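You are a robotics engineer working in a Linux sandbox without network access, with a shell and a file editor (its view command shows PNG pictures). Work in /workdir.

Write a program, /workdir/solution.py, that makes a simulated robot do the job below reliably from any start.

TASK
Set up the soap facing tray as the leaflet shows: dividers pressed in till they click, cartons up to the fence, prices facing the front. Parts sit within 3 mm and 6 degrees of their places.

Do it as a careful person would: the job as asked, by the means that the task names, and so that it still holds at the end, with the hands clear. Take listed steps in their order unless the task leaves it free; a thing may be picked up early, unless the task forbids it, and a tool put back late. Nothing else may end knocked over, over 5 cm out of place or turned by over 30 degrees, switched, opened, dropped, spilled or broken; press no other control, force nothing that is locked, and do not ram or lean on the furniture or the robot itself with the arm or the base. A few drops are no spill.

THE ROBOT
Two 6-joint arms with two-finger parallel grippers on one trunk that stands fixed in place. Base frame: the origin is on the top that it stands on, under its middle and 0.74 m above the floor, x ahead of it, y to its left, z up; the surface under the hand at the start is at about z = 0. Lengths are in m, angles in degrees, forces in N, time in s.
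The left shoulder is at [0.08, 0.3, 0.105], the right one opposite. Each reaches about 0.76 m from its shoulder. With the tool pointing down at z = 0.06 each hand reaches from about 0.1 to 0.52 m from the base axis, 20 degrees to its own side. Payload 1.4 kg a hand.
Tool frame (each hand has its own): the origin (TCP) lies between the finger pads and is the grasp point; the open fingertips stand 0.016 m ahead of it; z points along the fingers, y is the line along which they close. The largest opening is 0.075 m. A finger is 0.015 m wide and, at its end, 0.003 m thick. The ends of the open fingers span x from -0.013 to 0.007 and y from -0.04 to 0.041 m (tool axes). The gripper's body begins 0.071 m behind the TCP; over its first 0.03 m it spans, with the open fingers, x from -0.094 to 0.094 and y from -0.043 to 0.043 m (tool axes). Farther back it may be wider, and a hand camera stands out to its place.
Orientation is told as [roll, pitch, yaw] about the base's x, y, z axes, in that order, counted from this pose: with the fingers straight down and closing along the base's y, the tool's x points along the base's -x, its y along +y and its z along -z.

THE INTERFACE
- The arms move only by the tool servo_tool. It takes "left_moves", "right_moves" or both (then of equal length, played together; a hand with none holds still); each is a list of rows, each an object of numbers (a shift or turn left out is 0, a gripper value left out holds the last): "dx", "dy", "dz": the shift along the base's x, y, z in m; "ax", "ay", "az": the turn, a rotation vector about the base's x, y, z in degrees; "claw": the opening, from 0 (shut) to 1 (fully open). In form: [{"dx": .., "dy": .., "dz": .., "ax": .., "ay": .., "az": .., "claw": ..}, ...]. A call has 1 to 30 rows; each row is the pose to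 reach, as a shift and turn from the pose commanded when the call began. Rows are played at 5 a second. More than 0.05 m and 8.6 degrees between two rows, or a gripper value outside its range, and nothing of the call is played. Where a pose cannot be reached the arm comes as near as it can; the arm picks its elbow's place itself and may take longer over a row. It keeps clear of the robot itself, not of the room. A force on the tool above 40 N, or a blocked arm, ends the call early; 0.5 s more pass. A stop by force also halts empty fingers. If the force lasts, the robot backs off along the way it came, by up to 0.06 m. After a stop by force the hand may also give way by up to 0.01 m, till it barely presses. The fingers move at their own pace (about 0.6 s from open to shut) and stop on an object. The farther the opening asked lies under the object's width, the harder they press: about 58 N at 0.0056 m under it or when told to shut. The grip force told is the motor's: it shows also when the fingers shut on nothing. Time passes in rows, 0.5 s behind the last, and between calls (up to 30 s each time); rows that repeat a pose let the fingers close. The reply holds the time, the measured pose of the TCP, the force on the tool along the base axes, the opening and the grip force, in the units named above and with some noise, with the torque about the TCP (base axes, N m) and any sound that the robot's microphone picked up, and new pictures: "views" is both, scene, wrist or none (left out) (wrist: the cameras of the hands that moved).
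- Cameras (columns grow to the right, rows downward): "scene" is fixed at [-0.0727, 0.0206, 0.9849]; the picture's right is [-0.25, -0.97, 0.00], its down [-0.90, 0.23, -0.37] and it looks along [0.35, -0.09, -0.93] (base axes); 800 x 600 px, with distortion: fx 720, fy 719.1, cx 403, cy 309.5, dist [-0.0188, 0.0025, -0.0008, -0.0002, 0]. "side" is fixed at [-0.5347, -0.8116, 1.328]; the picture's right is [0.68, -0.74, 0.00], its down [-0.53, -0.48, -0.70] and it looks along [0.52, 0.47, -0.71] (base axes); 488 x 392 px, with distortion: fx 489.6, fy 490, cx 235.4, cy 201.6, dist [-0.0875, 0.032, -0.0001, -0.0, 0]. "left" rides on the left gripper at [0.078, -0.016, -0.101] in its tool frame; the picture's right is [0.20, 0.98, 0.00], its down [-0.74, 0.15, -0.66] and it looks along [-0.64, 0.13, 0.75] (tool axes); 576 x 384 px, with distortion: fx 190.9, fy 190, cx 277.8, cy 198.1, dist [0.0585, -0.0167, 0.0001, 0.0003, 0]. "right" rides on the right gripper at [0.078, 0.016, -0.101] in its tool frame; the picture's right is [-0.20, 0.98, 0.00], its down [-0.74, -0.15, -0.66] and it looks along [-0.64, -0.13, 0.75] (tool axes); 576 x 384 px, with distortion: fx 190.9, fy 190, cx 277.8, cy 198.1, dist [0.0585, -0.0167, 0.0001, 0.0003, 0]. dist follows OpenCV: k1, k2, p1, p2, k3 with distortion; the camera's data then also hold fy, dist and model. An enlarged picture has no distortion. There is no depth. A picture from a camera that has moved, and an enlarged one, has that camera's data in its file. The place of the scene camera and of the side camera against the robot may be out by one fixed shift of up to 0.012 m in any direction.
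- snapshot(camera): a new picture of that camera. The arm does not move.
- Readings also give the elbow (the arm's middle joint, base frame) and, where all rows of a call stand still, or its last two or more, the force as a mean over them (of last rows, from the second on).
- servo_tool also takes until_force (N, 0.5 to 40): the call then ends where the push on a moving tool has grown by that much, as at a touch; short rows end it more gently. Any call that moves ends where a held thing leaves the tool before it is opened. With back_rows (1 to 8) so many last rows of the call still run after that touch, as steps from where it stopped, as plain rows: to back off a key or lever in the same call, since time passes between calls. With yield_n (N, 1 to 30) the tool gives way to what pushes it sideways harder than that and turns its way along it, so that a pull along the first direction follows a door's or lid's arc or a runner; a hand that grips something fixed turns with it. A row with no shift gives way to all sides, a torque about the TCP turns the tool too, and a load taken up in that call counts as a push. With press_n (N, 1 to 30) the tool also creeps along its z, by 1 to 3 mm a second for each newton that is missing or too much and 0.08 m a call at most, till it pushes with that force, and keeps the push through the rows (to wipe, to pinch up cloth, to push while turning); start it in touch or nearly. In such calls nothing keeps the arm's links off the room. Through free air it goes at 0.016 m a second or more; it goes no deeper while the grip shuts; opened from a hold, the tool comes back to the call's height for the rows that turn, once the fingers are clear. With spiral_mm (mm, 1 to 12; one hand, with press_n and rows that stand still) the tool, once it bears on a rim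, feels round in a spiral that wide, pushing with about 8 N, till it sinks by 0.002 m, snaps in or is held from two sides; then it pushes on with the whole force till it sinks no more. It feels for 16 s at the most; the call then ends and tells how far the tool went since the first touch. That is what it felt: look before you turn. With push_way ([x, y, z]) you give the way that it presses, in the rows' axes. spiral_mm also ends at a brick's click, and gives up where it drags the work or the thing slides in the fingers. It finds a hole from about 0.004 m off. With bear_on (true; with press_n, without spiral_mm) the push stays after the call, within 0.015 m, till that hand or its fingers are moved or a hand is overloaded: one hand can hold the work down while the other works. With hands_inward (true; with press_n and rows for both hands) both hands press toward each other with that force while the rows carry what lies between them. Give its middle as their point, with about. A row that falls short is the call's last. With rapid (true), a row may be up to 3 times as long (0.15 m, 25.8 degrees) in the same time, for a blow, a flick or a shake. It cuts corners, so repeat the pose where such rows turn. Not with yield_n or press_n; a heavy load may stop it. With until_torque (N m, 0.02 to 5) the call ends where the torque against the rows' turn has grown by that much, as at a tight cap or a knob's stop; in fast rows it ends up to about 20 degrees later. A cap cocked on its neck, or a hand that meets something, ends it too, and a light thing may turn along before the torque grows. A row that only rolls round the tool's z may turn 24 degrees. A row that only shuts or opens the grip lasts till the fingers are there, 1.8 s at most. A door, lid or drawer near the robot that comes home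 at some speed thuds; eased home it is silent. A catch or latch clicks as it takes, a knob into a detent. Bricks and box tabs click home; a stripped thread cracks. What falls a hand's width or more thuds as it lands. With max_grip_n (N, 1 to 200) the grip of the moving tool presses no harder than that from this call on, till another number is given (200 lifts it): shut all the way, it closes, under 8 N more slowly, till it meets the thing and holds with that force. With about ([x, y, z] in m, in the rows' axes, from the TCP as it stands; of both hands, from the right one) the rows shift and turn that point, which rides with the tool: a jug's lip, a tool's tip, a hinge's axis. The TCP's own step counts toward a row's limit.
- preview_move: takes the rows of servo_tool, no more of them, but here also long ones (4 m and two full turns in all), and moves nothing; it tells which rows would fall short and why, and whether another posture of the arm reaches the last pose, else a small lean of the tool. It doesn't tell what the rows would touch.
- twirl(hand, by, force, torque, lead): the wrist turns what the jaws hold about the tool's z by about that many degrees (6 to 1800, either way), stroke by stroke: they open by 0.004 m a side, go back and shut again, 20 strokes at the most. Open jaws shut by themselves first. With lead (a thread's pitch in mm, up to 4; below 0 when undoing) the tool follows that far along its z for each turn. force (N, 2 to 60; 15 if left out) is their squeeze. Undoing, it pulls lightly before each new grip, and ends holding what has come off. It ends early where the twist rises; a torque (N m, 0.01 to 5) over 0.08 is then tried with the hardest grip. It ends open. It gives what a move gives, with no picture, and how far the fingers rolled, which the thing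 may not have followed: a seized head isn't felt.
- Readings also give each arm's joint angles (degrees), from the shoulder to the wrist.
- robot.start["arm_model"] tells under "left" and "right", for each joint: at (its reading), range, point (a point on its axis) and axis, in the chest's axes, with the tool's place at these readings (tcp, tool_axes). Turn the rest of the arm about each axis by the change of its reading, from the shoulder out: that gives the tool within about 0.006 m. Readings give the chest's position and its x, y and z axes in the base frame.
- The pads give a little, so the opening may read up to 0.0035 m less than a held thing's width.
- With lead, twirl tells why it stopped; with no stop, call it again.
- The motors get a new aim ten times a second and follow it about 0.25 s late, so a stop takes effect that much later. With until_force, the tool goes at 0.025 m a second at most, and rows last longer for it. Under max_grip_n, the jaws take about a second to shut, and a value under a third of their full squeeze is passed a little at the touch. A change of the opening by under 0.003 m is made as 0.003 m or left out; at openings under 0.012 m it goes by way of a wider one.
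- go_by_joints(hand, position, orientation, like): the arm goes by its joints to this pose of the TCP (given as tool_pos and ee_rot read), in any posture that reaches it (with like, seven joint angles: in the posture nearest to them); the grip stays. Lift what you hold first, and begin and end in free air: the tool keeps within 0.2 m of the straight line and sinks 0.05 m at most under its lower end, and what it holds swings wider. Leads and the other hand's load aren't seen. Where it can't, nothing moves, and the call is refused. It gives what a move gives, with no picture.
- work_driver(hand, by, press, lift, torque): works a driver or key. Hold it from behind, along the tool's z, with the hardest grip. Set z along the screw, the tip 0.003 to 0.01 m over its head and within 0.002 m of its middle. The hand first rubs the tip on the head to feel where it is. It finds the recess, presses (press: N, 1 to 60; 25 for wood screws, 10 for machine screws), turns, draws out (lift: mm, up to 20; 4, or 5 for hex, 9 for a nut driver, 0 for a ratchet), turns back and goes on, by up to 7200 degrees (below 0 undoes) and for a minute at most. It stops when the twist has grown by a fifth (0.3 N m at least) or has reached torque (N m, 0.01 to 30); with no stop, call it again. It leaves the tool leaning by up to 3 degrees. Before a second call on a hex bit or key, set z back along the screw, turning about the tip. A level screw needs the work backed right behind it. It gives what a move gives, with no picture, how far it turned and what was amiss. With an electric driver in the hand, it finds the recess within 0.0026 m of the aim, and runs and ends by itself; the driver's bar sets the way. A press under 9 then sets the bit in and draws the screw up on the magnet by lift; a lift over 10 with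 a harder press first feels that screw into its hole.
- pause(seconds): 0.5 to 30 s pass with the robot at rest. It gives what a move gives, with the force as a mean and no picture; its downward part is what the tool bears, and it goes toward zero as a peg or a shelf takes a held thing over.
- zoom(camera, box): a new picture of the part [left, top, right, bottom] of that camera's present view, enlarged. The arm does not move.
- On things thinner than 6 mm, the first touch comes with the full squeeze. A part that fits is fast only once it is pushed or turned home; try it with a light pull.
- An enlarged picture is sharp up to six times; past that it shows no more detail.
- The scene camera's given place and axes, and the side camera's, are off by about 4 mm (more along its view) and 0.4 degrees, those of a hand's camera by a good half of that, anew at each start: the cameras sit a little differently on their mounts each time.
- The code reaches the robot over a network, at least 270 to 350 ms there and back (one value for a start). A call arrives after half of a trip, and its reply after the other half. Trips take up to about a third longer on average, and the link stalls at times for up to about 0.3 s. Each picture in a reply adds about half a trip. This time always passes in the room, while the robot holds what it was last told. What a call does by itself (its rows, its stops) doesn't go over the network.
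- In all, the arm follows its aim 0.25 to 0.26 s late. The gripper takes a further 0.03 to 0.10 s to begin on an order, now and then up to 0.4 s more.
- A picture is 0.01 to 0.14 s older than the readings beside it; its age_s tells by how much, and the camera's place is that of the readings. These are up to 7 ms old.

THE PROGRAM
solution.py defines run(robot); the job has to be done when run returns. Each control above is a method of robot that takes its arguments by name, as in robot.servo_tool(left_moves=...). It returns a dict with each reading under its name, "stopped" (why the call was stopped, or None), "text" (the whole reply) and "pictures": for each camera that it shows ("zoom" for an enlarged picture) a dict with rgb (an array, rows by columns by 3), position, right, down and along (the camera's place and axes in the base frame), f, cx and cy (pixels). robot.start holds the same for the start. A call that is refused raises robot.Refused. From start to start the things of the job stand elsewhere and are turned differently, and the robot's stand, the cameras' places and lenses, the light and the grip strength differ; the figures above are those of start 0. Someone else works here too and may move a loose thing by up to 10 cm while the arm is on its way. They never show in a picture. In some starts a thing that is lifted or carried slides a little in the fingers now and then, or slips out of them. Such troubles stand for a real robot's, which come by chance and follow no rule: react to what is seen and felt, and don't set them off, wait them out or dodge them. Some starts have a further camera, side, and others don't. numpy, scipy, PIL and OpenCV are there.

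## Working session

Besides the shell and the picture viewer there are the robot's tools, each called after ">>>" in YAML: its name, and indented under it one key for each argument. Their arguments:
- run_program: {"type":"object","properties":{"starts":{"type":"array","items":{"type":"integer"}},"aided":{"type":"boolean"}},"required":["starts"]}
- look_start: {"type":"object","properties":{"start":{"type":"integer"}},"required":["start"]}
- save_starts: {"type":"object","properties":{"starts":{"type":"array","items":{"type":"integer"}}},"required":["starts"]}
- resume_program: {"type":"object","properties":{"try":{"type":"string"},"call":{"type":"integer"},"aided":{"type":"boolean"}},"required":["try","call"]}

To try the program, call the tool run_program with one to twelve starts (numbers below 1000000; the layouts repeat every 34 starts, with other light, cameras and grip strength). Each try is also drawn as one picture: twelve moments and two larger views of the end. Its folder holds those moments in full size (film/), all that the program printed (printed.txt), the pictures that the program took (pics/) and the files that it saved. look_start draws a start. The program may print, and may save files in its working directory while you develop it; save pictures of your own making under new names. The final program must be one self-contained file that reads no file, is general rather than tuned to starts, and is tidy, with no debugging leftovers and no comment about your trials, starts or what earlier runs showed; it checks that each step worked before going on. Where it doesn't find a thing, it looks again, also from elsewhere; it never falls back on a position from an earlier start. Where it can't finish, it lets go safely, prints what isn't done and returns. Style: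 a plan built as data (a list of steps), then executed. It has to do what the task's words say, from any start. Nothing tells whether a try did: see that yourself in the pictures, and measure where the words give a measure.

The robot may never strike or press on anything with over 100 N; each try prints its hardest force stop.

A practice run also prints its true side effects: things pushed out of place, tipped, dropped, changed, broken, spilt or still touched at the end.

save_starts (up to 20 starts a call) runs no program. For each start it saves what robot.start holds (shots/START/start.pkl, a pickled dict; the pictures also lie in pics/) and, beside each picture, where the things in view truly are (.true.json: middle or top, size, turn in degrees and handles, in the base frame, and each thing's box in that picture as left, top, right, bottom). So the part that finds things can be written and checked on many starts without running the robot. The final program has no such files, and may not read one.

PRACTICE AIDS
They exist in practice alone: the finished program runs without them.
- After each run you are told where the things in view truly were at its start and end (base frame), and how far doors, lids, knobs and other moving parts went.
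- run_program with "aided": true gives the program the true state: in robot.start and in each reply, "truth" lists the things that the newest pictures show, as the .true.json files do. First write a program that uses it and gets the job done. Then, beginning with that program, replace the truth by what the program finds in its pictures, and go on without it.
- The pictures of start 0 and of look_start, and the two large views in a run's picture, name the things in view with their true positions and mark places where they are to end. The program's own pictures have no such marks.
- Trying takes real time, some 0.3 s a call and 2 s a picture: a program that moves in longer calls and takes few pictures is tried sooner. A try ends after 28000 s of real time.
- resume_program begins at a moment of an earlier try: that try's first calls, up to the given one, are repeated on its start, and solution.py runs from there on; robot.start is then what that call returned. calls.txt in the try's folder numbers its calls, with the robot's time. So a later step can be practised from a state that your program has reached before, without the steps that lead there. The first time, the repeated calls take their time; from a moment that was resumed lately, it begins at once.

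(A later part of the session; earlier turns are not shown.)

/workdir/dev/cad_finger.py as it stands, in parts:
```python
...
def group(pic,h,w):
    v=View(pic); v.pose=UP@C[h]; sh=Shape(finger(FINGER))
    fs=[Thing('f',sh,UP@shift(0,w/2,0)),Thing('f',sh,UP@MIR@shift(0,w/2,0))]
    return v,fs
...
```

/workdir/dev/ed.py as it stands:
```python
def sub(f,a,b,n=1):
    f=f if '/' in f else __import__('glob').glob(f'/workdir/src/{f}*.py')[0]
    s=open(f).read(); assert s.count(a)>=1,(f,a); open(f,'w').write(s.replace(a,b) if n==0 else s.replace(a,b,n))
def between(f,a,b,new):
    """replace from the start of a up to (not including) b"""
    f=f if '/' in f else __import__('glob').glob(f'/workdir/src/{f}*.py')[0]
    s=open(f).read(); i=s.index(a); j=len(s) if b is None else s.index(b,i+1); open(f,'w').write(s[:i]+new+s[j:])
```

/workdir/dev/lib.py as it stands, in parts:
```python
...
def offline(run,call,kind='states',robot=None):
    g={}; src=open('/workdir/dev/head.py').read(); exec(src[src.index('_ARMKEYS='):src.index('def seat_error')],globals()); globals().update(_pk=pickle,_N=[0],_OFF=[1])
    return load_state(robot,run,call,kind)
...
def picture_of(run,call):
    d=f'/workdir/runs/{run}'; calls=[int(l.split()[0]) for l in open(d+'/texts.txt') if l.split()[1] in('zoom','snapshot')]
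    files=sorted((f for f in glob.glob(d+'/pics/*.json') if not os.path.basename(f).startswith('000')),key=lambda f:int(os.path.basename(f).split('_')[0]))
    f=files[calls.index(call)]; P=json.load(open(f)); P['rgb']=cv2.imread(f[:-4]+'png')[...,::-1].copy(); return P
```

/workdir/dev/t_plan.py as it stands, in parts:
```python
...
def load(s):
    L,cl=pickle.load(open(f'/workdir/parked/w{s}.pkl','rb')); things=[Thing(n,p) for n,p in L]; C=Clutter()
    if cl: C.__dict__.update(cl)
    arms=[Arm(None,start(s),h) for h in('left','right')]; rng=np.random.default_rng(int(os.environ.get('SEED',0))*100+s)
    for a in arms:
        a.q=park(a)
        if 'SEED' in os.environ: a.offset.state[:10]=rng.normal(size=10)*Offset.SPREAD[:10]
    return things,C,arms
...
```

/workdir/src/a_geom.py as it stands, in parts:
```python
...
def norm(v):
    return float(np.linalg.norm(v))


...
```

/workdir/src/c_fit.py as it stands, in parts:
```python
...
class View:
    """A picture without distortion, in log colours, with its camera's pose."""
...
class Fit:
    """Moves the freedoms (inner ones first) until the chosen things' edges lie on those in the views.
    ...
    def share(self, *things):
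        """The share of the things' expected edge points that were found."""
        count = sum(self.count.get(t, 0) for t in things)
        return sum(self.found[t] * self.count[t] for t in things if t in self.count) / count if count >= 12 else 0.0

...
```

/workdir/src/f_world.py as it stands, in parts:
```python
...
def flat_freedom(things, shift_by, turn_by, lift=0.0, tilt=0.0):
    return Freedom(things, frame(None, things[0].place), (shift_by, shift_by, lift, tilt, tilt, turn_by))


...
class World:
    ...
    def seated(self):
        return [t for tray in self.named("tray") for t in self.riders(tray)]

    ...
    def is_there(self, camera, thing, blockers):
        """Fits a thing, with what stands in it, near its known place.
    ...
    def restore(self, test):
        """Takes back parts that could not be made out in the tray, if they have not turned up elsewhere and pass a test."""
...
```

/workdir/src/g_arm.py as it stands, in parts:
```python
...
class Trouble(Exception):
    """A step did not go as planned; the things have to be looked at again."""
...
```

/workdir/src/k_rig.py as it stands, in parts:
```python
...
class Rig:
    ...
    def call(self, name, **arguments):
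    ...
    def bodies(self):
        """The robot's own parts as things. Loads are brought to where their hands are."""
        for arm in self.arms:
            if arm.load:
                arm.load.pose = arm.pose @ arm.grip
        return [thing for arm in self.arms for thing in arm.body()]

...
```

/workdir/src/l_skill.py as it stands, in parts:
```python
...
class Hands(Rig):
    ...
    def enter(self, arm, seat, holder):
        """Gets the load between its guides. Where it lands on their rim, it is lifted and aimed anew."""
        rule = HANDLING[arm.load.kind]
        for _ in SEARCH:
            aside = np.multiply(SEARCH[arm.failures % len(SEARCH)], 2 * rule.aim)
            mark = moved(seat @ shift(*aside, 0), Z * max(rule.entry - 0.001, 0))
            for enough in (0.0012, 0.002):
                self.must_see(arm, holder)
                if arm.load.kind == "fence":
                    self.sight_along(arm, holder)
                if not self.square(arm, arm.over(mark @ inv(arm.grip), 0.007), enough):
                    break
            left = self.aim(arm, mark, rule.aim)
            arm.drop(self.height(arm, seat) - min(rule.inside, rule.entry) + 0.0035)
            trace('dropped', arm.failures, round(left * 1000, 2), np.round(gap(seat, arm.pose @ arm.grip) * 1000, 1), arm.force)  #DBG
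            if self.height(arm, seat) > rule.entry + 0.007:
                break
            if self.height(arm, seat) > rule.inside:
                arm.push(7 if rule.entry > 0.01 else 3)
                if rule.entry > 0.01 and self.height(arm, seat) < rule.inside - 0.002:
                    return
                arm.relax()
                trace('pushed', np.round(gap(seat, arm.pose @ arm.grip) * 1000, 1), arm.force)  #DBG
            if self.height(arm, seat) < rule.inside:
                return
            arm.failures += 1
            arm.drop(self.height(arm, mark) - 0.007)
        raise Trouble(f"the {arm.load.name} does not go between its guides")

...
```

```bash
cd /workdir && python - <<'E'
import sys; sys.path.insert(0,'dev')
from ed import *
sub('l_','''            arm.failures += 1
            raise Trouble(f"the {arm.load.name} sticks in its guides")''','''            arm.failures, arm.unsure = arm.failures + 1, True
            raise Trouble(f"the {arm.load.name} sticks in its guides")''')
E
cat src/f_world.py | sed -n 95,324p; sed -n '/^\[27[0-9]\]/,/^\[380\]/p' runs/028_start48/trace.txt | grep -vE "trim|slip\?|look" | cut -c1-200 | head -70
```

```text
        self.things, self.groups, self.suspects = [], {group[0]: group for group in GROUPS}, set()
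        self.fast, self.unseen, self.forgotten, self.backdrop = [], [], [], {}

    def named(self, name):
        return [t for t in self.things if t.name == name]

    def riders(self, holder):
        """The parts that stand in a tray, rack or stand."""
        def stands_in(part):
            local = apply(inv(holder.pose), part.place)
            return (np.abs(local[:2]) < holder.shape.hi[:2]).all() and local[2] < 0.056

        return [t for t in self.things if holder.name in self.groups and t.name not in (*self.groups, "leaflet") and stands_in(t)]

    def seated(self):
        return [t for tray in self.named("tray") for t in self.riders(tray)]

    def is_fast(self, thing):
        """Whether this is a divider in a socket that has clicked."""
        return thing.kind == "divider" and any(norm((tray.pose @ seat)[:3, 3] - thing.place) < 0.01 for tray in self.named("tray") for seat in self.fast)

    def forget(self, thing):
        """Gives up the place of a thing. A holder will be looked for with what stood in it."""
        lost = [thing] + self.riders(thing)
        if thing.name in self.groups:
            self.groups[thing.name] = *self.groups[thing.name][:3], [(t.name, inv(thing.pose) @ t.pose) for t in lost]
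        self.things, self.forgotten = [t for t in self.things if t not in lost], self.forgotten + lost

    def review(self, camera, view, blockers, held):
        """Checks each thing against a view, and forgets those that are gone.

        What is on the tray, and what seems to have moved, is looked at closely."""
        seated = [t for t in self.seated() if t not in held and not self.is_fast(t)]
        close = {*self.suspects, *seated, *(self.named("tray") if seated else ())}
        self.unseen = []
        for thing in sorted(self.things, key=lambda t: t.name not in self.groups):
            if thing not in self.things or thing in held or thing.name == "leaflet" or self.is_fast(thing):
                continue
            if thing in close or not self.is_steady(view, thing, blockers):
                thing.doubt = max(0.4 * MM if thing in seated else 1.6 * MM, thing.astray * 2 * MM)
                if not self.is_there(camera, thing, blockers):
                    trace('FORGET', thing.name)  #DBG
                    self.forget(thing)
                    self.unseen += [thing] * (thing in seated and not thing.astray)
        self.suspects = set()

    def is_there(self, camera, thing, blockers):
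        """Fits a thing, with what stands in it, near its known place.

        The farther off it is found, the better its edges have to fit; and much better if its paint does not show."""
        group = {t: t.pose for t in [thing] + self.riders(thing)}
        around = [t for t in self.things if t is not thing] + blockers
        bare = 0.65 if thing.kind != "sled" and not thing.astray and thing in self.seated() else 0.42
        for doubt in (1, 3):
            share = self.inspect(camera, list(group), blockers, doubt)
            least = 0.2 if thing.name in self.groups else np.interp(paint_share(camera, around, thing), (0.6, 0.8), (bare, 0.2))
            trace('   inspect' if thing in self.suspects or doubt > 1 else '   seated', thing.name, share and round(share, 2), round(least, 2), np.round(gap(group[thing], thing.pose)[[0, 1, 5]] * 1000, 1), seat_error(self, thing))  #DBG
            if share is not None and share > min(max(least, 0.57), least + 40 * norm(thing.place - group[thing][:3, 3])):
                return True
            for t, pose in group.items():
                t.pose = pose
            if share is None:
                return True
        return False

    def is_steady(self, view, thing, blockers):
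        """Whether a view shows the thing at its place, or at least nothing against that."""
        fit = Fit([view], self.things + blockers, [thing], [flat_freedom([thing], 0.0015, 0.015)], pitch=2.5)
        fit.undo()
        trace('   review', thing.name, round(fit.share(thing), 2), fit.count.get(thing, 0), np.round(fit.freedoms[0].change[:2] * 1000, 1)) if not fit.share(thing) > 0.5 else 0  #DBG
        return fit.count.get(thing, 0) < 25 or (fit.share(thing) > 0.45 and norm(fit.freedoms[0].change[:2]) < 0.003)

    def is_complete(self):
        return all(self.named(name) for name in (*self.groups, "leaflet")) and all(paint in self.backdrop and not self.missing(paint) for paint in LOOSE)

    def inspect(self, camera, things, blockers, doubt=1.0):
        """Fits things that move as one to an enlarged picture; gives the share of their edges that it shows, or None if they are hidden."""
        view, first = camera.close_up(corners_of(things)), things[0]
        around = [t for t in self.things if t not in things] + blockers
        fit = Fit([view], around + things, things, [flat_freedom(things, 0.003 * doubt, TURN_DOUBT.get(first.kind, 0.1))], round(8 * doubt))
        if first.kind == "ticket" and first.pose[2, 1] < -0.7:
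            first.pose = max((first.pose, first.pose @ HALF_TURNS[2]), key=lambda pose: print_vote(view, around, Thing(first.name, pose)))
        return fit.share(*things) if sum(fit.count.values()) >= 30 else None

    def find_leaflet(self, survey, blockers):
        """Finds the leaflet, which faces the robot, by its coloured drawings and then by its outline, in light or in shade."""
        shape, stack = joined(("leaflet", UPRIGHT)), survey.evidence(1.0)
        shape.middle = np.array([0.106, 0.016, 0.033])
        found = [survey.match(shape, "green", [UPRIGHT], seed, stack, np.arange(-93, -86, 3) * DEG, 0.02)
                 for seed in survey.seeds("green", 0.0005, 14)]
        pose, agree = max(found, key=lambda f: f[1], default=(None, 0))
        if agree > 0.3:
            sheets = [Thing("sheet", pose, sheet) for sheet in SHEETS]
            scores = [Fit([survey.view], self.things + blockers + [t], [t], [flat_freedom([t], 0.008, 0.04)], 8).score for t in sheets]
            trace('leaflet', round(agree, 2), np.round(scores))  #DBG
            self.things.append(Thing("leaflet", sheets[np.argmax(scores)].pose))
            survey.claim(self.things[-1])

    def find_group(self, camera, survey, blockers, name, paint, area, members):
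        shape, stack, found = joined(*members), survey.evidence(1.0), []
        for seed in survey.seeds(paint, area, 6):
            pose, agree = survey.match(shape, paint, [UPRIGHT], seed, stack, np.arange(-np.pi, 0, 6 * DEG))
            for flip in ((0, np.pi) if name == "tray" else (0,)) if agree > 0.15 else ():
                things = [Thing(n, pose @ turn(Z, flip) @ T) for n, T in members]
                fit = Fit([survey.view], self.things + things + blockers, things, [flat_freedom(things, 0.005, 0.04)], 8)
                found.append((agree + 0.7 * max(fit.share(t) for t in things[:2]), len(found), agree, things))
        found = sorted(found, reverse=True)[:3]
        found = [(agree + (self.inspect(camera, things, blockers) or 0), k, agree, things)
                 for score, k, agree, things in found if score > max(0.4, found[0][0] - 0.3)]
        trace(name, np.round([f[0] for f in found], 2))  #DBG
        SCORES.append((name, sorted([f[0] for f in found])[::-1][:1]))  #DBG
        if found and max(found)[0] > (0.55 if name == "rail" else 0.7):
            self.things += max(found)[3]
            for thing in max(found)[3]:
                survey.claim(thing)

    def find_loose(self, camera, survey, blockers, paint):
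        """Adds the best match of a missing part that lies on the table as usual; tells whether there was one."""
        stack, found = survey.evidence(0.6), []
        for seed in survey.seeds(paint, 0.001, 8):
            for name, usual in self.missing(paint):
                for rest in resting(name, *usual):
                    for half in (0, np.pi) if name == "sled" else (0,):
                        turns = half + np.arange(0, np.pi, 12 * DEG)
                        pose, agree = survey.match(SHAPES[name], paint, [rest], seed, stack, turns)
                        if agree > 0.15:
                            thing = Thing(name, pose)
                            fit = Fit([survey.view], self.things + [thing] + blockers, [thing], [flat_freedom([thing], 0.003, 0.1)], 6)
                            found.append((agree + 0.7 * fit.share(thing), len(found), agree, thing))
        found = sorted(found, reverse=True)[:4]
        trace(paint, [(f[3].kind, round(f[0], 2)) for f in found])  #DBG
        found = [(0.6 * agree + (self.inspect(camera, [thing], blockers) or 0), k, agree, thing)
                 for score, k, agree, thing in found if score > max(0.4, found[0][0] - 0.3)]
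        trace('   ', [(f[3].kind, round(f[0], 2), round(f[2], 2)) for f in found])  #DBG
        if not found or max(found)[0] < 0.75:
            return False
        SCORES.append((max(found)[3].name, [max(found)[0]]))  #DBG
        self.things.append(max(found)[3])
        survey.claim(self.things[-1])
        return True

    def distrust(self, part):
        """How much less a match counts for each time that such a part was wrongly taken to be there."""
        return 0.07 * sum(t.astray and t.name == part.name and norm(t.place - part.place) < 0.025 for t in self.forgotten)

    def find_slotted(self, camera, blockers, name):
        """Adds a missing part if it has fallen into a slot; tells whether it has."""
        for pose, holder in empty_slots(name, self.things):
            part = Thing(name, pose)
            share = best_fit(camera.close_up(holder.corners), self.things + blockers, part, 0.6 * ASTRAY_DOUBT)
            trace('slot', holder.name, round(share, 2), np.round(gap(pose, part.pose) * 1000, 1))  #DBG
            if share - self.distrust(part) > 0.68 and norm(part.place - pose[:3, 3]) < 0.012:
                part.astray = True
                self.things.append(part)
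                return True
        return False

    def find_astray(self, camera, survey, blockers, paint):
        """Adds a missing part that lies anyhow, if a patch of its paint turns out to be one; tells whether one did.

        The part has to cover paint that no known thing explains."""
        view, around, relief = survey.view, self.things + blockers, Relief(self.things)
        seen, against = survey.unexplained(paint, around)
        if camera.name == "scene":
            seen = seen * (1 - self.backdrop.get(paint, 0))
        seen, size = np.clip((seen - 0.2) / 0.65, 0, 1), 0.001 * view.f / view.pose[2, 3]
        if paint in LANES:
            near = cv2.dilate(cv2.GaussianBlur(seen, (0, 0), 2 * size), np.ones((int(40 * size) | 1,) * 2, np.uint8))
            seen = np.minimum(seen + near * survey.unexplained("white", around)[0], 1)
            seen = cv2.morphologyEx(seen, cv2.MORPH_CLOSE, np.ones((int(12 * size) | 1,) * 2, np.uint8))

        def worth(part):
            share = best_fit(camera.close_up(part.corners, 6), around, part, ASTRAY_DOUBT)
            covered = seen[outline(view, part)]
            return share - self.distrust(part) - 2 * max(0, 0.35 - covered.sum() / max(covered.size, 1))

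        dense = cv2.GaussianBlur(seen, (0, 0), (12 if paint in LANES else 25) * size)
        for _ in range(5):
            _, peak, _, seed = cv2.minMaxLoc(dense)
            cv2.circle(dense, seed, int(60 * size), 0, -1)
            found = sorted(((score / size ** 2, Thing(name, pose)) for name, _ in self.missing(paint) if peak > 0.06
                            for score, pose in likely_poses(view, seen - against, relief, name, seed)), key=lambda f: -f[0])
            fits = [(worth(part) + 0.3 * (score / found[0][0] - 1), k, part)
                    for k, (score, part) in enumerate(found[:10]) if score > max(130, 0.55 * found[0][0])]
            trace('astray', paint, seed, round(peak, 2), [round(f[0]) for f in found[:4]], [(round(float(f[0]), 2), f[2].kind, np.round(f[2].place * 1000).tolist(), np.round(f[2].pose[2, :3], 1).tolist()) for f in sorted(fits, reverse=True)[:3]])  #DBG
            if fits and max(fits)[0] > 0.52:
                part = max(fits)[2]
                relief.settle(part, view.pose[:3, 3])
                part.astray, part.doubt = True, 3 * MM
                self.things.append(part)
                survey.claim(part)
                return True
        return False

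    def missing(self, paint):
        return [(name, usual) for name, count, usual in LOOSE[paint] if len(self.named(name)) < count]

    def restore(self, test):
        """Takes back parts that could not be made out in the tray, if they have not turned up elsewhere and pass a test."""
        for part in self.unseen:
            wanted = part not in self.things and any(name == part.name for paint in LOOSE for name, _ in self.missing(paint))
            room = clearances(apply(part.pose, part_skin(part.name)), [t for t in self.things if t.astray], 0.01).min()
            if wanted and room > -4 * MM and test(part):
                trace('RESTORE', part.name)  #DBG
                self.things.append(part)

    def search(self, camera, view, blockers):
        """Looks in a camera's view for whatever has no known place."""
        survey = Survey(view, blockers + self.things + self.unseen)
        camera.table = survey.table
        if not self.named("leaflet"):
            self.find_leaflet(survey, blockers)
        for group in self.groups.values():
            if not self.named(group[0]):
                self.find_group(camera, survey, blockers, *group)
        for paint in (paint for paint in LOOSE if paint not in self.backdrop or camera.name != "scene"):
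            while self.missing(paint) and self.find_loose(camera, survey, blockers, paint):
                pass
        for name in (name for paint in LOOSE for name, _ in self.missing(paint) if all(part.name != name for part in self.unseen)):
            self.find_slotted(camera, blockers, name)
        for paint in sorted(LOOSE, key=lambda paint: sum(part.name in dict(self.missing(paint)) for part in self.unseen) >= len(self.missing(paint))):
            while self.missing(paint) and self.find_astray(camera, survey, blockers, paint):
                self.restore(lambda part: self.is_there(camera, part, blockers))
        self.restore(lambda part: True)
        return survey

    def note_backdrop(self, survey):
        """What shows of a paint when all its parts have first been found is no part of the kit."""
        for paint in (paint for paint in LOOSE if paint not in self.backdrop and not self.missing(paint)):
            self.backdrop[paint] = cv2.dilate(survey.maps[paint] * survey.open, np.ones((3, 3), np.uint8)).clip(0, 1)
[271] RESULT sled False [ 0.  -0.8  0.   0.   0.   0. ]
[278]    seated tray 0.86 0.2 [ 0.   0.  -0.9] 
[278]    review rail 0.45 249 [-0.1  0.9]
[279]    seated rail 0.79 0.2 [-0.  -0.  -0.2] 
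[279]    seated sled 0.38 0.42 [-0.2  0.2  4.6]  true [ 70.  -22.1  37. ] tilt 0 est-true [-0.1  0.1 -0. ]
[279]    inspect sled 0.38 0.42 [-0.2  0.2  4.7]  true [ 70.  -22.1  37. ] tilt 0 est-true [-0.1  0.1 -0. ]
[279] FORGET sled
[280]    flips sled 0.02 [0.11] [0.13]
[280]    flips sled 0.02 [0.12] [0.14]
[280]    flips sled 0.02 [0.08] [0.1]
[280]    flips sled 0.02 [0.13] [0.15]
[280]    flips sled 0.02 [0.24] [0.26]
[280]    flips sled 0.02 [0.06] [0.08]
[280]    flips sled 0.02 [0.12] [0.14]
[280] astray blue (363, 263) 0.22 [154, 149, 142, 140] [(0.21, 'sled', [421.0, -67.0, 81.0], [-0.3, -0.9, -0.2]), (0.11, 'sled', [407.0, -38.0, 76.0], [0.1, -0.8, -0.5]), (0.11, 'sled', [410.0, -73.0,
[280] astray blue (392, 240) 0.02 [] []
[280] astray blue (334, 286) 0.02 [] []
[280] astray blue (397, 278) 0.02 [] []
[280] astray blue (329, 248) 0.02 [] []
[280] RESTORE sled
[280] lean 0.64 [-0.3 -0.2 -0.   0.   0.7  0.2] 0.0
[280] ===== ('sled', (0, -21, 37)) 1 451
[280] route 1.0 sled [0.379 0.343 0.027] [('left', [[0.0, 1.0, 0.0], [0.34, 0.0, -0.94], [-0.0, 0.05, 0.02]])] last  
[288] at grasp [ 0.6 -0.3  0.6  0.3  3.3  2.9]
[289] closed 0.0043 0.0049999999999999975
[295] descent (0, 0.011) [-0.1  1.6 -1.2  8.1 11.3  1.1] [ 5.8 -3.6  0.8]
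[307] dropped 0 0.17 [-0.4 -0.3  3.7 14.6  6.5 -0.8] [-5.3  2.5 -0.9]
[310] pushed [-0.2 -1.9  4.7 12.7  1.8 -2.4] [-0.4  0.3 -0.6]
[330] dropped 1 0.78 [ 0.1 -1.1  3.  19.7 11.1 -2.2] [-4.8  5.  -0.4]
[333] pushed [ 0.1 -0.5  3.5 19.6 11.1 -2.2] [-3.   1.5 -0.9]
[343] dropped 2 0.27 [ 1.1 -1.4  2.6 18.7  9.7 -1.4] [-3.7  2.1 -0.5]
[345] pushed [ 0.5 -2.8  0.5 19.1 14.5 -3.2] [ 2.9 -3.1  0.7]
[346] slid [  2.9   0.4   1.  -15.3  18.5  -3.2] [  2.9   0.4   1.  -15.3  18.5  -3.2]
[348] RESULT sled False [0.  0.4 0.  0.  0.  0. ]
[353]    seated tray 0.77 0.2 [ 0.  -0.   0.5] 
[353]    review rail 0.44 249 [-0.2  1. ]
[354]    seated rail 0.78 0.2 [-0.   0.   0.1] 
[354]    seated sled 0.49 0.42 [ 1.4 -0.2  6.6]  true [ -0.2 -20.   37. ] tilt 0 est-true [ 0.3  0.9 -0. ]
[354]    seated sled 0.38 0.42 [-0.3  0.2  4.4]  true [ 70.  -22.1  37. ] tilt 0 est-true [-0.2  0.1 -0. ]
[354]    inspect sled 0.41 0.42 [-0.3  0.2  4.4]  true [ 70.  -22.1  37. ] tilt 0 est-true [-0.2  0.1 -0. ]
[354] FORGET sled
[355]    flips sled 0.02 [0.12] [0.14]
[355]    flips sled 0.02 [0.09] [0.11]
[355]    flips sled 0.02 [0.08] [0.1]
[355]    flips sled 0.02 [0.14] [0.16]
[355]    flips sled 0.02 [0.07] [0.09]
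[355]    flips sled 0.02 [0.13] [0.15]
[355] astray blue (363, 263) 0.22 [151, 145, 139, 137] [(0.12, 'sled', [410.0, -73.0, 80.0], [-0.0, -1.0, -0.2]), (0.11, 'sled', [427.0, -65.0, 86.0], [-0.1, -1.0, -0.0]), (0.09, 'sled', [396.0, -49.0
[355] astray blue (329, 278) 0.03 [] []
[355] astray blue (392, 240) 0.02 [] []
[355] astray blue (362, 300) 0.02 [] []
[355] astray blue (397, 278) 0.02 [] []
[355] RESTORE sled
[355] lean 0.53 [ 0.4  0.  -0.   0.  -0.6 -0.4] 0.2
[355] ===== ('sled', (0, -21, 37)) 2 553
[355] route 0.9 sled [0.372 0.014 0.037] [('left', [[0.0, 1.0, 0.0], [0.34, 0.0, -0.94], [-0.0, 0.05, 0.02]])] last in place 
[363] at grasp [-0.6  1.   0.2  9.3 -2.4 -6.9]
[364] closed 0.0039 0.0049999999999999975
[368] slid [ 1.6  1.7 -0.5 -4.1  2.5  9.1] [ 2.3  0.4  0.9 -6.9  6.3  9.4]
[370] RESULT sled False [0.  0.4 0.  0.  0.  0. ]
[375]    seated tray 0.78 0.2 [ 0.  -0.  -0.4] 
[375]    review rail 0.45 249 [-0.2  0.9]
[375]    seated sled 0.51 0.42 [ 2.5 -0.5  7.9]  true [ -0.2 -18.   37. ] tilt 0 est-true [ 0.6 -0.   0. ]
[375]    inspect sled 0.5 0.42 [ 2.5 -0.5  8.6]  true [ -0.2 -18.   37. ] tilt 0 est-true [ 0.6 -0.   0. ]
[375] FORGET sled
[375]    seated sled 0.41 0.42 [-0.2  0.2  4.4]  true [ 70.  -22.1  37. ] tilt 0 est-true [-0.2  0.1 -0. ]
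[375]    inspect sled 0.41 0.42 [-0.2  0.2  4.4]  true [ 70.  -22.1  37. ] tilt 0 est-true [-0.2  0.1 -0. ]
[375] FORGET sled
[376]    flips sled 0.02 [0.2] [0.22]
[376]    flips sled 0.02 [0.22] [0.24]
```

```bash
cd /workdir && export OMP_NUM_THREADS=1 && cat > dev/t_seat2.py <<'E'
"""t_seat2.py run call(state) call(zoom) kind : found/missed edge points of seated parts in a scene zoom"""
import sys; A=sys.argv[1:]; sys.argv=['x','y','z']; sys.path.insert(0,'/workdir/dev')
from fake import *
J=offline(A[0],int(A[1]),robot=Replay); V=View(picture_of(A[0],int(A[2]))); V.pose=J.eye.pose
im=cv2.resize(V.rgb[...,::-1],None,fx=2,fy=2,interpolation=cv2.INTER_CUBIC); raw=im.copy(); P=[]
for t in J.world.seated():
    if t.kind!=A[3]: continue
    fit=Fit([V],J.world.things+J.bodies(),[t],[flat_freedom([t],0.003,0.1)],8); e=fit.edges[0]; print(fit.share(t),len(e.uv),np.round(fit.freedoms[0].change*1000,1)); P.append(e.uv*2)
    for u,n in zip(e.uv,fit.near): cv2.circle(im,tuple(np.rint(u*2+.5).astype(int).tolist()),1,(0,255,0) if n>.2 else (0,0,255),-1)
P=np.vstack(P); (a,b),(c,d)=np.maximum(P.min(0)-40,0).astype(int),(P.max(0)+40).astype(int)
cv2.imwrite('/workdir/v/a.png',np.hstack([raw[b:d,a:c],im[b:d,a:c]]))
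E
ls runs/028_start48/states | sort -n | tr '\n' ' '; grep -E "^(37[3-6]) " runs/028_start48/texts.txt | cut -c1-90; python dev/t_seat2.py 028_start48 376 374 sled
```

```text
start.pkl 37.pkl 70.pkl 100.pkl 146.pkl 227.pkl 280.pkl 355.pkl 378.pkl 420.pkl 462.pkl 516.pkl 542.pkl 564.pkl 584.pkl 633.pkl 653.pkl 709.pkl 745.pkl 782.pkl 812.pkl 845.pkl 887.pkl 915.pkl 944.pkl 976.pkl 373 servo_tool {'left_moves': 7} time_s: 637.4 | left_tool_pos: [-0.0024, 0.541, 0.2519] |
374 snapshot {'camera': 'scene'} taken
375 zoom {'camera': 'scene', 'box': [217, 217, 458, 398]} 3.31 times; it has an f, cx and 
376 zoom {'camera': 'scene', 'box': [275, 226, 408, 326]} 6.00 times; it has an f, cx and Traceback (most recent call last):
  File "/workdir/dev/t_seat2.py", line 4, in <module>
    J=offline(A[0],int(A[1]),robot=Replay); V=View(picture_of(A[0],int(A[2]))); V.pose=J.eye.pose
  File "/workdir/dev/lib.py", line 31, in offline
    return load_state(robot,run,call,kind)
  File "<string>", line 18, in load_state
FileNotFoundError: [Errno 2] No such file or directory: '/workdir/runs/028_start48/states/../states/376.pkl'
```

View /workdir/v/a.png

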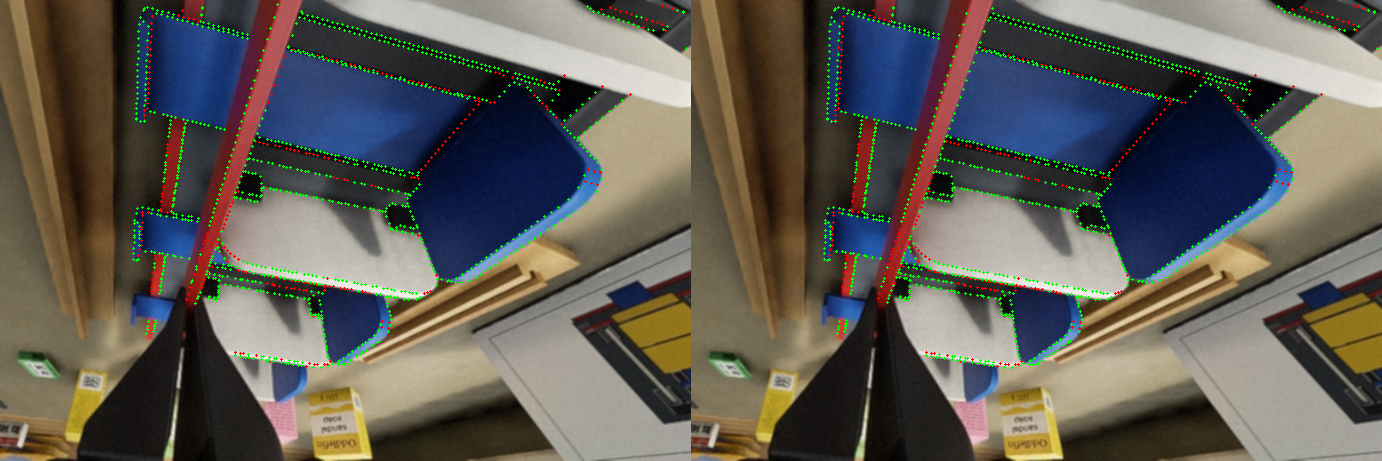

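```bash
cd /workdir && export OMP_NUM_THREADS=1 && python dev/t_seat2.py 028_start48 378 375 sled; sed -n '/^\[376\]/,/^\[516\]/p' runs/028_start48/trace.txt | grep -E "=====|route|seated sled|RESTORE|lean|slid|RESULT" | cut -c1-170; grep -n "def paint_share" -A14 src/*.py; grep -n "PAINTS\|\"blue\"" src/a_geom.py src/b_models.py | head
```

```text
0.5154639175257731 223 [ 2.5 -0.5  0.  -0.   0.   7.9]
0.40707964601769914 199 [-0.2  0.2 -0.   0.  -0.   4.7]
[378] RESTORE sled
[378] RESTORE sled
[378] lean 0.57 [ 0.7  2.5  0.  -0.  -0.9  0.2] 0.3
[378] ===== ('sled', (-70, -21, 37)) 1 585
[378] route 0.9 sled [0.455 0.195 0.027] [('left', [[0.0, 1.0, 0.0], [0.17, 0.0, -0.98], [-0.0, 0.05, 0.02]])] last  
[409] slid [  0.2  -0.    0.4 -24.3  13.9   2.6] [  0.2  -0.    0.4 -24.3  13.9   2.6]
[411] RESULT sled False [ 0. -0. -0.  0.  0.  0.]
[417]    seated sled 0.47 0.42 [-0.2  0.3  4.4]  true [-70.2 -21.9  37. ] tilt 0 est-true [-0.1  0.6 -0. ]
[417]    seated sled 0.51 0.42 [ 2.5 -0.5  7.8]  true [ -0.3 -18.   37. ] tilt 0 est-true [ 0.7 -0.   0. ]
[417]    seated sled 0.4 0.42 [-0.2  0.1  3.2]  true [ 70.  -22.1  37. ] tilt 0 est-true [-0.1  0.1 -0. ]
[420] RESTORE sled
[420] RESTORE sled
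[420] lean 0.55 [ 0.1 -0.  -0.  -0.  -0.1  0. ] 0.3
[420] ===== ('fence', (0, -49.4, 27.5)) 1 645
[420] route 1.3 fence [ 0.504 -0.013  0.023] [('left', [[0.0, 1.0, 0.0], [0.5, 0.0, -0.87], [-0.07, 0.0, 0.02]])] last  
[455] RESULT fence False [0. 0. 0. 0. 0. 0.]
[461]    seated sled 0.47 0.42 [-0.  -0.  -0.4]  true [-70.2 -21.9  37. ] tilt 0 est-true [-0.1  0.6 -0. ]
[461]    seated sled 0.52 0.42 [ 2.5 -0.5  7.6]  true [ -0.3 -18.   37. ] tilt 0 est-true [ 0.7 -0.   0. ]
[461]    seated sled 0.5 0.42 [-0.3  0.2  5.8]  true [ 70.  -22.1  37. ] tilt 0 est-true [-0.2  0.1 -0. ]
[462] RESTORE sled
[462] ===== ('pink ticket', (-70, -49.4, 40)) 1 702
[462] route 4.2 pink ticket [ 0.264 -0.288  0.005] [('right', [[-0.0, -0.0, -1.0], [0.17, 0.98, 0.0], [-0.01, -0.01, 0.0]]), ('left', [[0.0, 1.0, 0.0], [-0.17, 0.0, -0.98
[465]    leans? 0.77 [0.77 0.92 1.   0.98 0.98 0.99] [-0.2  0.3 -1.1  1.4  6.4  0.4]
[506] slid [ -1.3   0.5  -0.7   3.5 -12.8   3.7] [ -0.7   0.5  -0.9   3.4 -16.2   3.9]
[508] RESULT pink ticket False [-0.7 -0.   0.   0.   0.   0. ]
[514]    seated sled 0.43 0.42 [-0.   0.1  0.5]  true [-70.2 -21.9  37. ] tilt 0 est-true [-0.2  0.6 -0. ]
[514]    seated sled 0.35 0.42 [0.1 0.1 1.2]  true [ 70.  -22.1  37. ] tilt 0 est-true [-0.2  0.1 -0. ]
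[514]    seated sled 0.52 0.42 [ 2.5 -0.5  8.6]  true [ -0.3 -18.   37. ] tilt 0 est-true [0.6 0.  0. ]
src/f_world.py:47:def paint_share(camera, around, thing):
src/f_world.py-48-    """The share of the thing's upper faces that shows in its paint, of what should show."""
src/f_world.py-49-    paint, view = thing.shape.solids[0].paint, camera.close_up(thing.corners)
src/f_world.py-50-    uv = view.project(thing.corners)[0]
src/f_world.py-51-    uv = pixel_grid(uv.min(0), uv.max(0), 2)
src/f_world.py-52-    _, owner, paints, normal = cast(view, [thing] + around, uv)
src/f_world.py-53-    uv = uv[(owner == 0) & (paints == PAINT_NUMBER[paint]) & (normal[:, 2] > 0.7) & view.inside(uv)]
src/f_world.py-54-    return (Survey.classify(tone(view.colours(uv))[None] - camera.table)[paint] > 0.4).mean() if len(uv) > 20 else 0.7
src/f_world.py-55-
src/f_world.py-56-
src/f_world.py-57-def print_vote(view, around, ticket):
src/f_world.py-58-    """How well the face that a ticket turns to the camera agrees with its pose, from -1.5 to 1.5.
src/f_world.py-59-
src/f_world.py-60-    Only the label has print, and the heavy print of the price lies in its lower half."""
src/f_world.py-61-    front = unit(ticket.place - view.pose[:3, 3]) @ ticket.pose[:3, 1]
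src/b_models.py:5:PAINTS = {
src/b_models.py:9:    "blue": ((-0.12, -0.45, -0.79), (-0.77, -0.43, -0.91)), "white": ((0.41, -0.04, -0.15), (-0.05, 0.0, -0.04)),
src/b_models.py:13:PAINT_NUMBER = {name: k for k, name in enumerate(PAINTS)}
src/b_models.py:14:PAINT_TONE = np.array(list(PAINTS.values()))
src/b_models.py:85:    "sled": Shape([box(-13, 13, -56.9, 57.3, -27, -24.3, "blue"), box(-13, 13, -56.9, -54.3, -24.3, -16.5, "blue"),
src/b_models.py:86:                   box(-13, 13, 52.4, 57.3, -24.3, -18.8, "blue"), prism(rounded(20.7, -18.8, 26.8, 7), 1, 52.4, 57.3, "blue")]),
```

View /workdir/v/a.png

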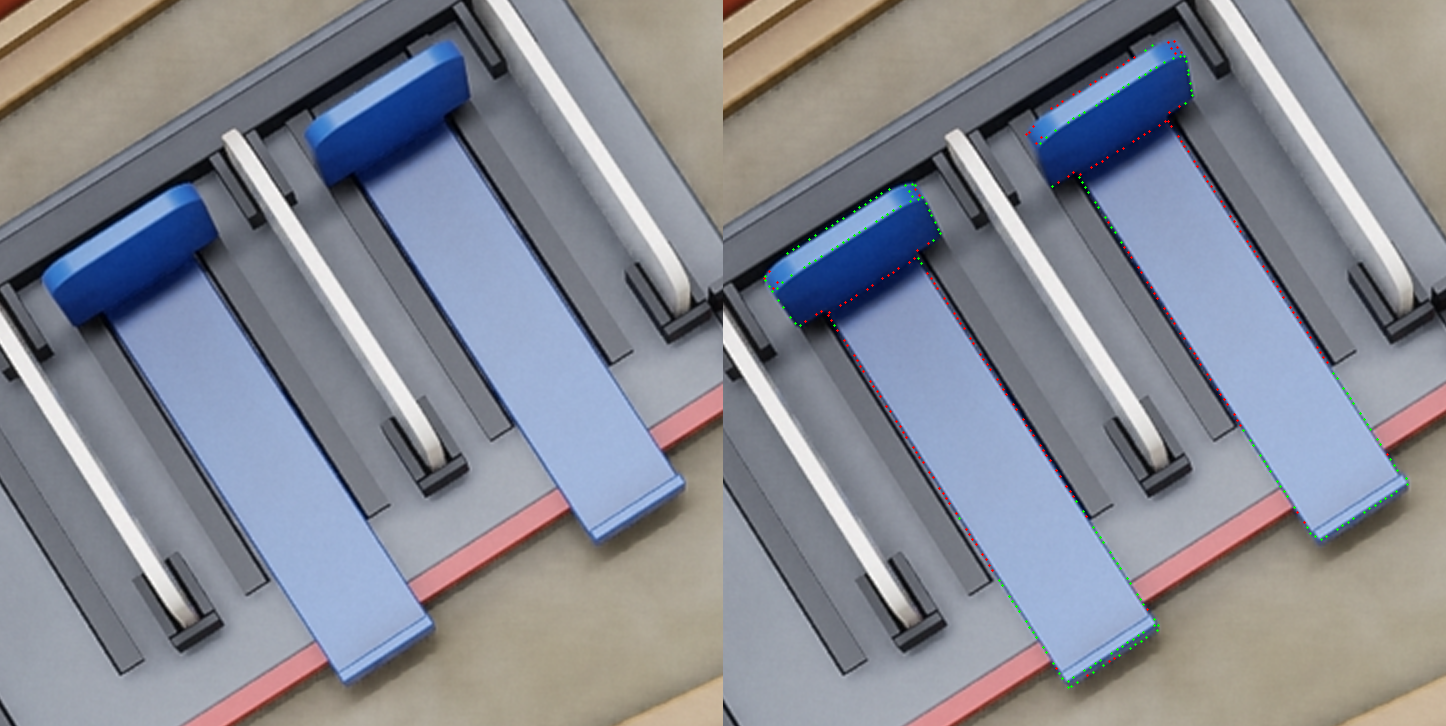

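```bash
cd /workdir && export OMP_NUM_THREADS=1 && python - <<'E'
import sys; sys.path.insert(0,'dev')
from ed import *
sub('f_','def is_there(self, camera, thing, blockers):','def is_there(self, camera, thing, blockers, bare=0.42):')
sub('f_','''        bare = 0.65 if thing.kind != "sled" and not thing.astray and thing in self.seated() else 0.42
''','''        bare = 0.65 if thing.kind != "sled" and not thing.astray and thing in self.seated() else bare
''')
sub('f_','share > min(max(least, 0.57), least + 40 * norm(thing.place - group[thing][:3, 3])):','share > max(least, min(0.57, 0.2 + 40 * norm(thing.place - group[thing][:3, 3]))):')
sub('f_','''        self.restore(lambda part: True)
''','''        self.restore(lambda part: self.is_there(camera, part, blockers, 0.25))
        self.restore(lambda part: True)
''')
E
sed -n '/^\[17[0-9]\]/,/^\[200\]/p' runs/028_start49/trace.txt | grep -vE "trim" | cut -c1-250 | head -30;  sed -n '/^\[58[0-9]\]/,/^\[810\]/p' runs/028_start49/trace.txt | grep -E "=====|route|seated green carton|dropped|slid|RESULT|grasp|TROUB" | cut -c1-170
```

```text
[170] RESULT divider True [0. 0. 0. 0. 0. 0.]
[173] ===== ('sled', (70, -21, 37)) 1 326
[173] route 1.2 sled [0.391 0.188 0.027] [('left', [[-1.0, -0.0, -0.0], [0.0, 0.5, -0.87], [0.0, 0.05, 0.02]])] last  
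[175] look l OK sle:0.96/313 fen:0.99/57 sle:0.94/179 hand [-0.3 -0.5  0.8 -0.2  0.  -0.1] part [-0.1 -0.3 -0.1  0.2  0.   0. ]  true [-180.1    9.4   27. ] tilt 0 est-true [ 0.2 -1.3 -0.1]
[177] look l OK sle:0.96/269 fen:0.87/68 sle:0.89/40 sle:0.97/199 hand [-0.2  0.2 -0.   0.1  0.1 -0. ] part [-0.2 -0.4 -0.1 -0.  -0.   0.1]  true [-180.1    9.4   27. ] tilt 0 est-true [ 0.6 -1.5 -0.3]
[179] at grasp [-0.8  0.8  0.3 -2.6  1.5 -1.2]
[180] closed 0.0407 0.042
[184]    slip? 0.42 [0.88 0.85 0.86 0.84 0.34] [ -0.3   2.4 -13.2   5.8   0.3  -0.1]
[184] SLID
[184] look l OK div:1.00/49 div:1.00/92 div:0.97/129 car:0.99/161 tra:0.93/513 sle:0.42/137 hand [ 0.4 -0.1 -0.5  0.   0.1 -0.2] grip [-1.2 -0.1  0.9  0.2 -1.3  0.1]  true [ 73.1 -16.3 125. ] tilt 12 est-true [ 0.2 -0.1  0. ]
[184] TROUBLE the left hand has no free way down
[187] ===== ('sled', (70, -21, 37)) 2 350
[187] route 2.3 sled [0.235 0.41  0.219] [('left', [[-1.0, -0.0, -0.0], [-0.0, 0.39, -0.92], [0.0, 0.05, 0.03]])] [ 0.16  -0.     0.027]  
[189]    slip? 0.56 [0.93] [ -0.4   5.2 -12.9   7.3  -0.1  -0. ]
[189] SLID
[189] look l OK tra:0.85/531 rai:0.48/302 tic:0.86/84 tic:0.98/181 sle:0.56/202 hand [-0.5  0.4 -1.4  0.2  0.3  0.1] grip [ 0.9 -0.2  2.3  0.   0.3  0.4]  true [   7.  -222.9  130. ] tilt 0 est-true [ 0.6  1.4 -0.1]
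[191]    slip? 0.42 [0.92 0.89 0.88 0.88 0.57] [ -0.1   3.1 -13.9   6.2   0.3   0.1]
[191] SLID
[191] look l OK tra:0.81/488 rai:0.39/340 tic:0.69/216 tic:0.97/179 sle:0.42/195 hand [-0.4  0.6 -0.2  0.1  0.   0. ] grip [-1.3  0.1  0.9  0.3 -0.8  0.1]  true [  10.  -221.9   58. ] tilt 1 est-true [1.7 0.5 1. ]
[197] look l OK tra:0.83/663 rai:0.42/397 tic:0.83/102 tic:0.97/221 sle:0.96/198 hand [-0.5 -0.7 -0.2 -0.   0.  -0.1] part [-0.5 -0.2  0.1  0.1  0.1 -0.3]  true [   9.  -220.9   27. ] tilt 0 est-true [1.6 0.1 0.1]
[201] ===== ('sled', (70, -21, 37)) 3 375
[201] route 0.5 sled [ 0.161 -0.001  0.027] [('right', [[-1.0, -0.0, -0.0], [0.0, 0.17, -0.98], [0.0, 0.05, 0.02]])] last  
[204] look r OK tra:0.85/277 rai:0.70/460 tic:0.87/341 tic:0.98/222 sle:0.95/196 hand [ 2.7 -1.9 -0.2 -0.1  0.3 -0.8] part [-0.7  0.3  0.  -0.1 -0.  -0.1]  true [   9.  -220.9   27. ] tilt 0 est-true [ 1.3 -0.5  0.1]
[206] look r OK tra:0.83/327 rai:0.59/387 tic:0.93/324 tic:0.97/224 sle:0.96/202 hand [ 0.8  0.4  0.1  0.   0.1 -0.1] part [ 0.3  0.3  0.1  0.  -0.  -0.1]  true [   9.  -220.9   27. ] tilt 0 est-true [ 1.  -0.2  0.2]
[208] at grasp [-1.  -0.5 -0.3  0.9 -2.5  1.8]
[209] closed 0.0409 0.042
[213]    slip? 0.66 [0.75] [ 0.  -0.5  0.9 -0.6  0.2  0.2]
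[213] look r OK div:0.97/83 div:0.99/119 div:0.76/104 car:0.98/150 tra:0.80/716 sle:0.66/172 hand [ 1.1  4.   0.8  0.2 -0.4  0.1] grip [-0.8  0.  -0.4  0.2  0.9  0.1]  true [ 64.2 -18.4 134. ] tilt 0 est-true [ 0.7 -0.1  0.2]
[215] descent (0, 0.011) [-1.8 -0.1 -0.2 -1.7  1.8  2.5] [3.9 2.7 1.4]
[216]    slip? 0.91 [0.9] [-0.  -0.2  0.4 -0.2 -0.  -0. ]
[583] dropped 0 0.47 [-1.3 -0.7 -0.9 -8.4 12.7  2. ] [0.4 0.3 0.6]
[585] slid [-1.2  1.7 -0.5 14.1 10.3  1. ] [ 0.3 -0.5 -1.1  4.1  3.  12.1]
[587] RESULT pink carton False [ 0.3 -0.5  0.   0.   0.  12.1]
[591] ===== ('green carton', (0, -27.6, 50)) 1 933
[591] route 0.6 green carton [ 0.362 -0.172  0.036] [('right', [[1.0, 0.0, 0.0], [0.0, -0.34, -0.94], [0.0, 0.0, 0.03]])] last  
[597] at grasp [-0.8  1.   1.   0.3 -2.   2.1]
[616] dropped 0 0.28 [  0.5   0.4  -0.7 -17.2  13.4  -2. ] [-1.4 -1.   0.7]
[617] slid [ 0.5 -0.4 -0.3 13.3 15.7 -1.5] [ 0.5 -0.4 -0.3 13.3 15.7 -1.5]
[619] RESULT green carton False [ 0.5 -0.4 -0.  -0.  -0.  -1.5]
[624]    seated green carton 0.94 0.2 [-1.8 -0.7 -2.5]  true [ -0.7 -29.   50. ] tilt 0 est-true [ 0.9 -0.  -0. ]
[624] ===== ('green carton', (0, -27.6, 50)) 2 975
[624] route 0.7 green carton [0.353 0.008 0.05 ] [('right', [[0.0, 1.0, 0.0], [0.34, 0.0, -0.94], [-0.0, 0.0, 0.03]])] last in place 
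[631] at grasp [ 0.3  0.7 -0.   7.2 -4.2 -3.9]
[642] dropped 0 0.48 [-0.9 -1.5 -1.5  1.1 -5.4 -2.8] [-1.2 -1.8  3.2]
[645] dropped 0 0.44 [-2.  -1.9 -0.6  3.4 -6.9 -2.5] [-3.6 -3.7  1. ]
[647] slid [-1.9  2.4 -0.1 -8.4 -3.5 -1.4] [ -0.4   0.9   0.1 -14.5  -7.1   1.3]
[649] RESULT green carton False [-0.4  0.9  0.   0.   0.   1.3]
[653]    seated green carton 0.9 0.2 [-0.2 -1.   0.3]  true [  1.3 -29.   50. ] tilt 0 est-true [ 0.1  0.3 -0. ]
[653] ===== ('green carton', (0, -27.6, 50)) 3 1021
[653] route 0.7 green carton [0.353 0.007 0.05 ] [('right', [[0.0, 1.0, 0.0], [0.34, 0.0, -0.94], [-0.0, 0.0, 0.03]])] last in place 
[660] at grasp [ 0.4 -0.8 -0.4  0.4 -4.6  1.4]
[675] dropped 0 1.42 [ -1.2  -1.6  -1.9 -13.3 -12.8  -0.4] [-1.8 -1.5  1.4]
[688] dropped 0 0.54 [ -1.9  -1.3  -1.4  11.4 -21.5  -0.9] [-4.7 -4.8 -1.1]
[694] slid [ -1.    2.   -0.7 -22.9 -11.7   0.2] [ -1.    1.8  -0.7 -25.5 -11.9   7.7]
[696] RESULT green carton False [-1.   1.8  0.   0.   0.   7.7]
[701]    seated green carton 0.94 0.2 [-0.  -0.9 -8.4]  true [  1.3 -29.   50. ] tilt 0 est-true [ 0.6 -0.5 -0. ]
[701] ===== ('green carton', (0, -27.6, 50)) 4 1086
[701] route 0.7 green carton [0.352 0.006 0.05 ] [('right', [[0.0, 1.0, 0.0], [0.34, 0.0, -0.94], [-0.0, 0.0, 0.03]])] last in place 
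[708] at grasp [-0.4  0.1  0.6  0.1  0.1 -3.9]
[718] dropped 0 0.25 [-0.4 -0.8 -2.  -1.7  1.4 -2.9] [-2.2 -2.6  0.7]
[719] slid [-0.5  0.3 -1.4 -0.3  1.7 -3.5] [-0.5  0.3 -1.4 -0.3  1.7 -3.5]
[721] RESULT green carton False [-0.5  0.3  0.  -0.  -0.  -3.5]
[726]    seated green carton 0.94 0.2 [-0.7 -1.7  1.7]  true [  1.3 -29.   50. ] tilt 0 est-true [ 1.   0.3 -0. ]
[726] ===== ('green carton', (0, -27.6, 50)) 5 1125
[726] route 0.7 green carton [0.353 0.006 0.05 ] [('right', [[0.0, 1.0, 0.0], [0.34, 0.0, -0.94], [-0.0, 0.0, 0.03]])] last in place 
[732] at grasp [-0.4  0.7 -0.9 -1.   0.7  5.3]
[750] dropped 0 0.91 [-1.  -1.5 -0.3 20.8 -3.5 -0.2] [-3.9 -1.9  0.8]
[767] dropped 0 0.68 [ -1.   -2.7   0.   39.9 -19.5  -2.9] [-1.2 -1.6  2.8]
[774] slid [ -2.8   0.7   0.7 -19.  -41.9  -3. ] [ -1.2   2.4   0.9 -17.9 -43.8  10.9]
[776] RESULT green carton False [-1.2  2.4  0.   0.   0.  10.9]
[780]    seated green carton 0.95 0.2 [ 1.  -1.5  6.5]  true [  2.3 -29.   50. ] tilt 0 est-true [ 0.4 -0.  -0. ]
[780] ===== ('green carton', (0, -27.6, 50)) 6 1206
[780] route 0.7 green carton [0.353 0.006 0.05 ] [('right', [[1.0, 0.0, 0.0], [0.0, -0.34, -0.94], [0.0, 0.0, 0.03]])] last in place 
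[790] at grasp [-0.9  0.5  0.7 -5.8 -9.8  9.1]
[800] dropped 0 0.26 [ 0.1 -2.3 -1.4 18.6 -8.3  8.3] [-3.1 -2.8  1.3]
```

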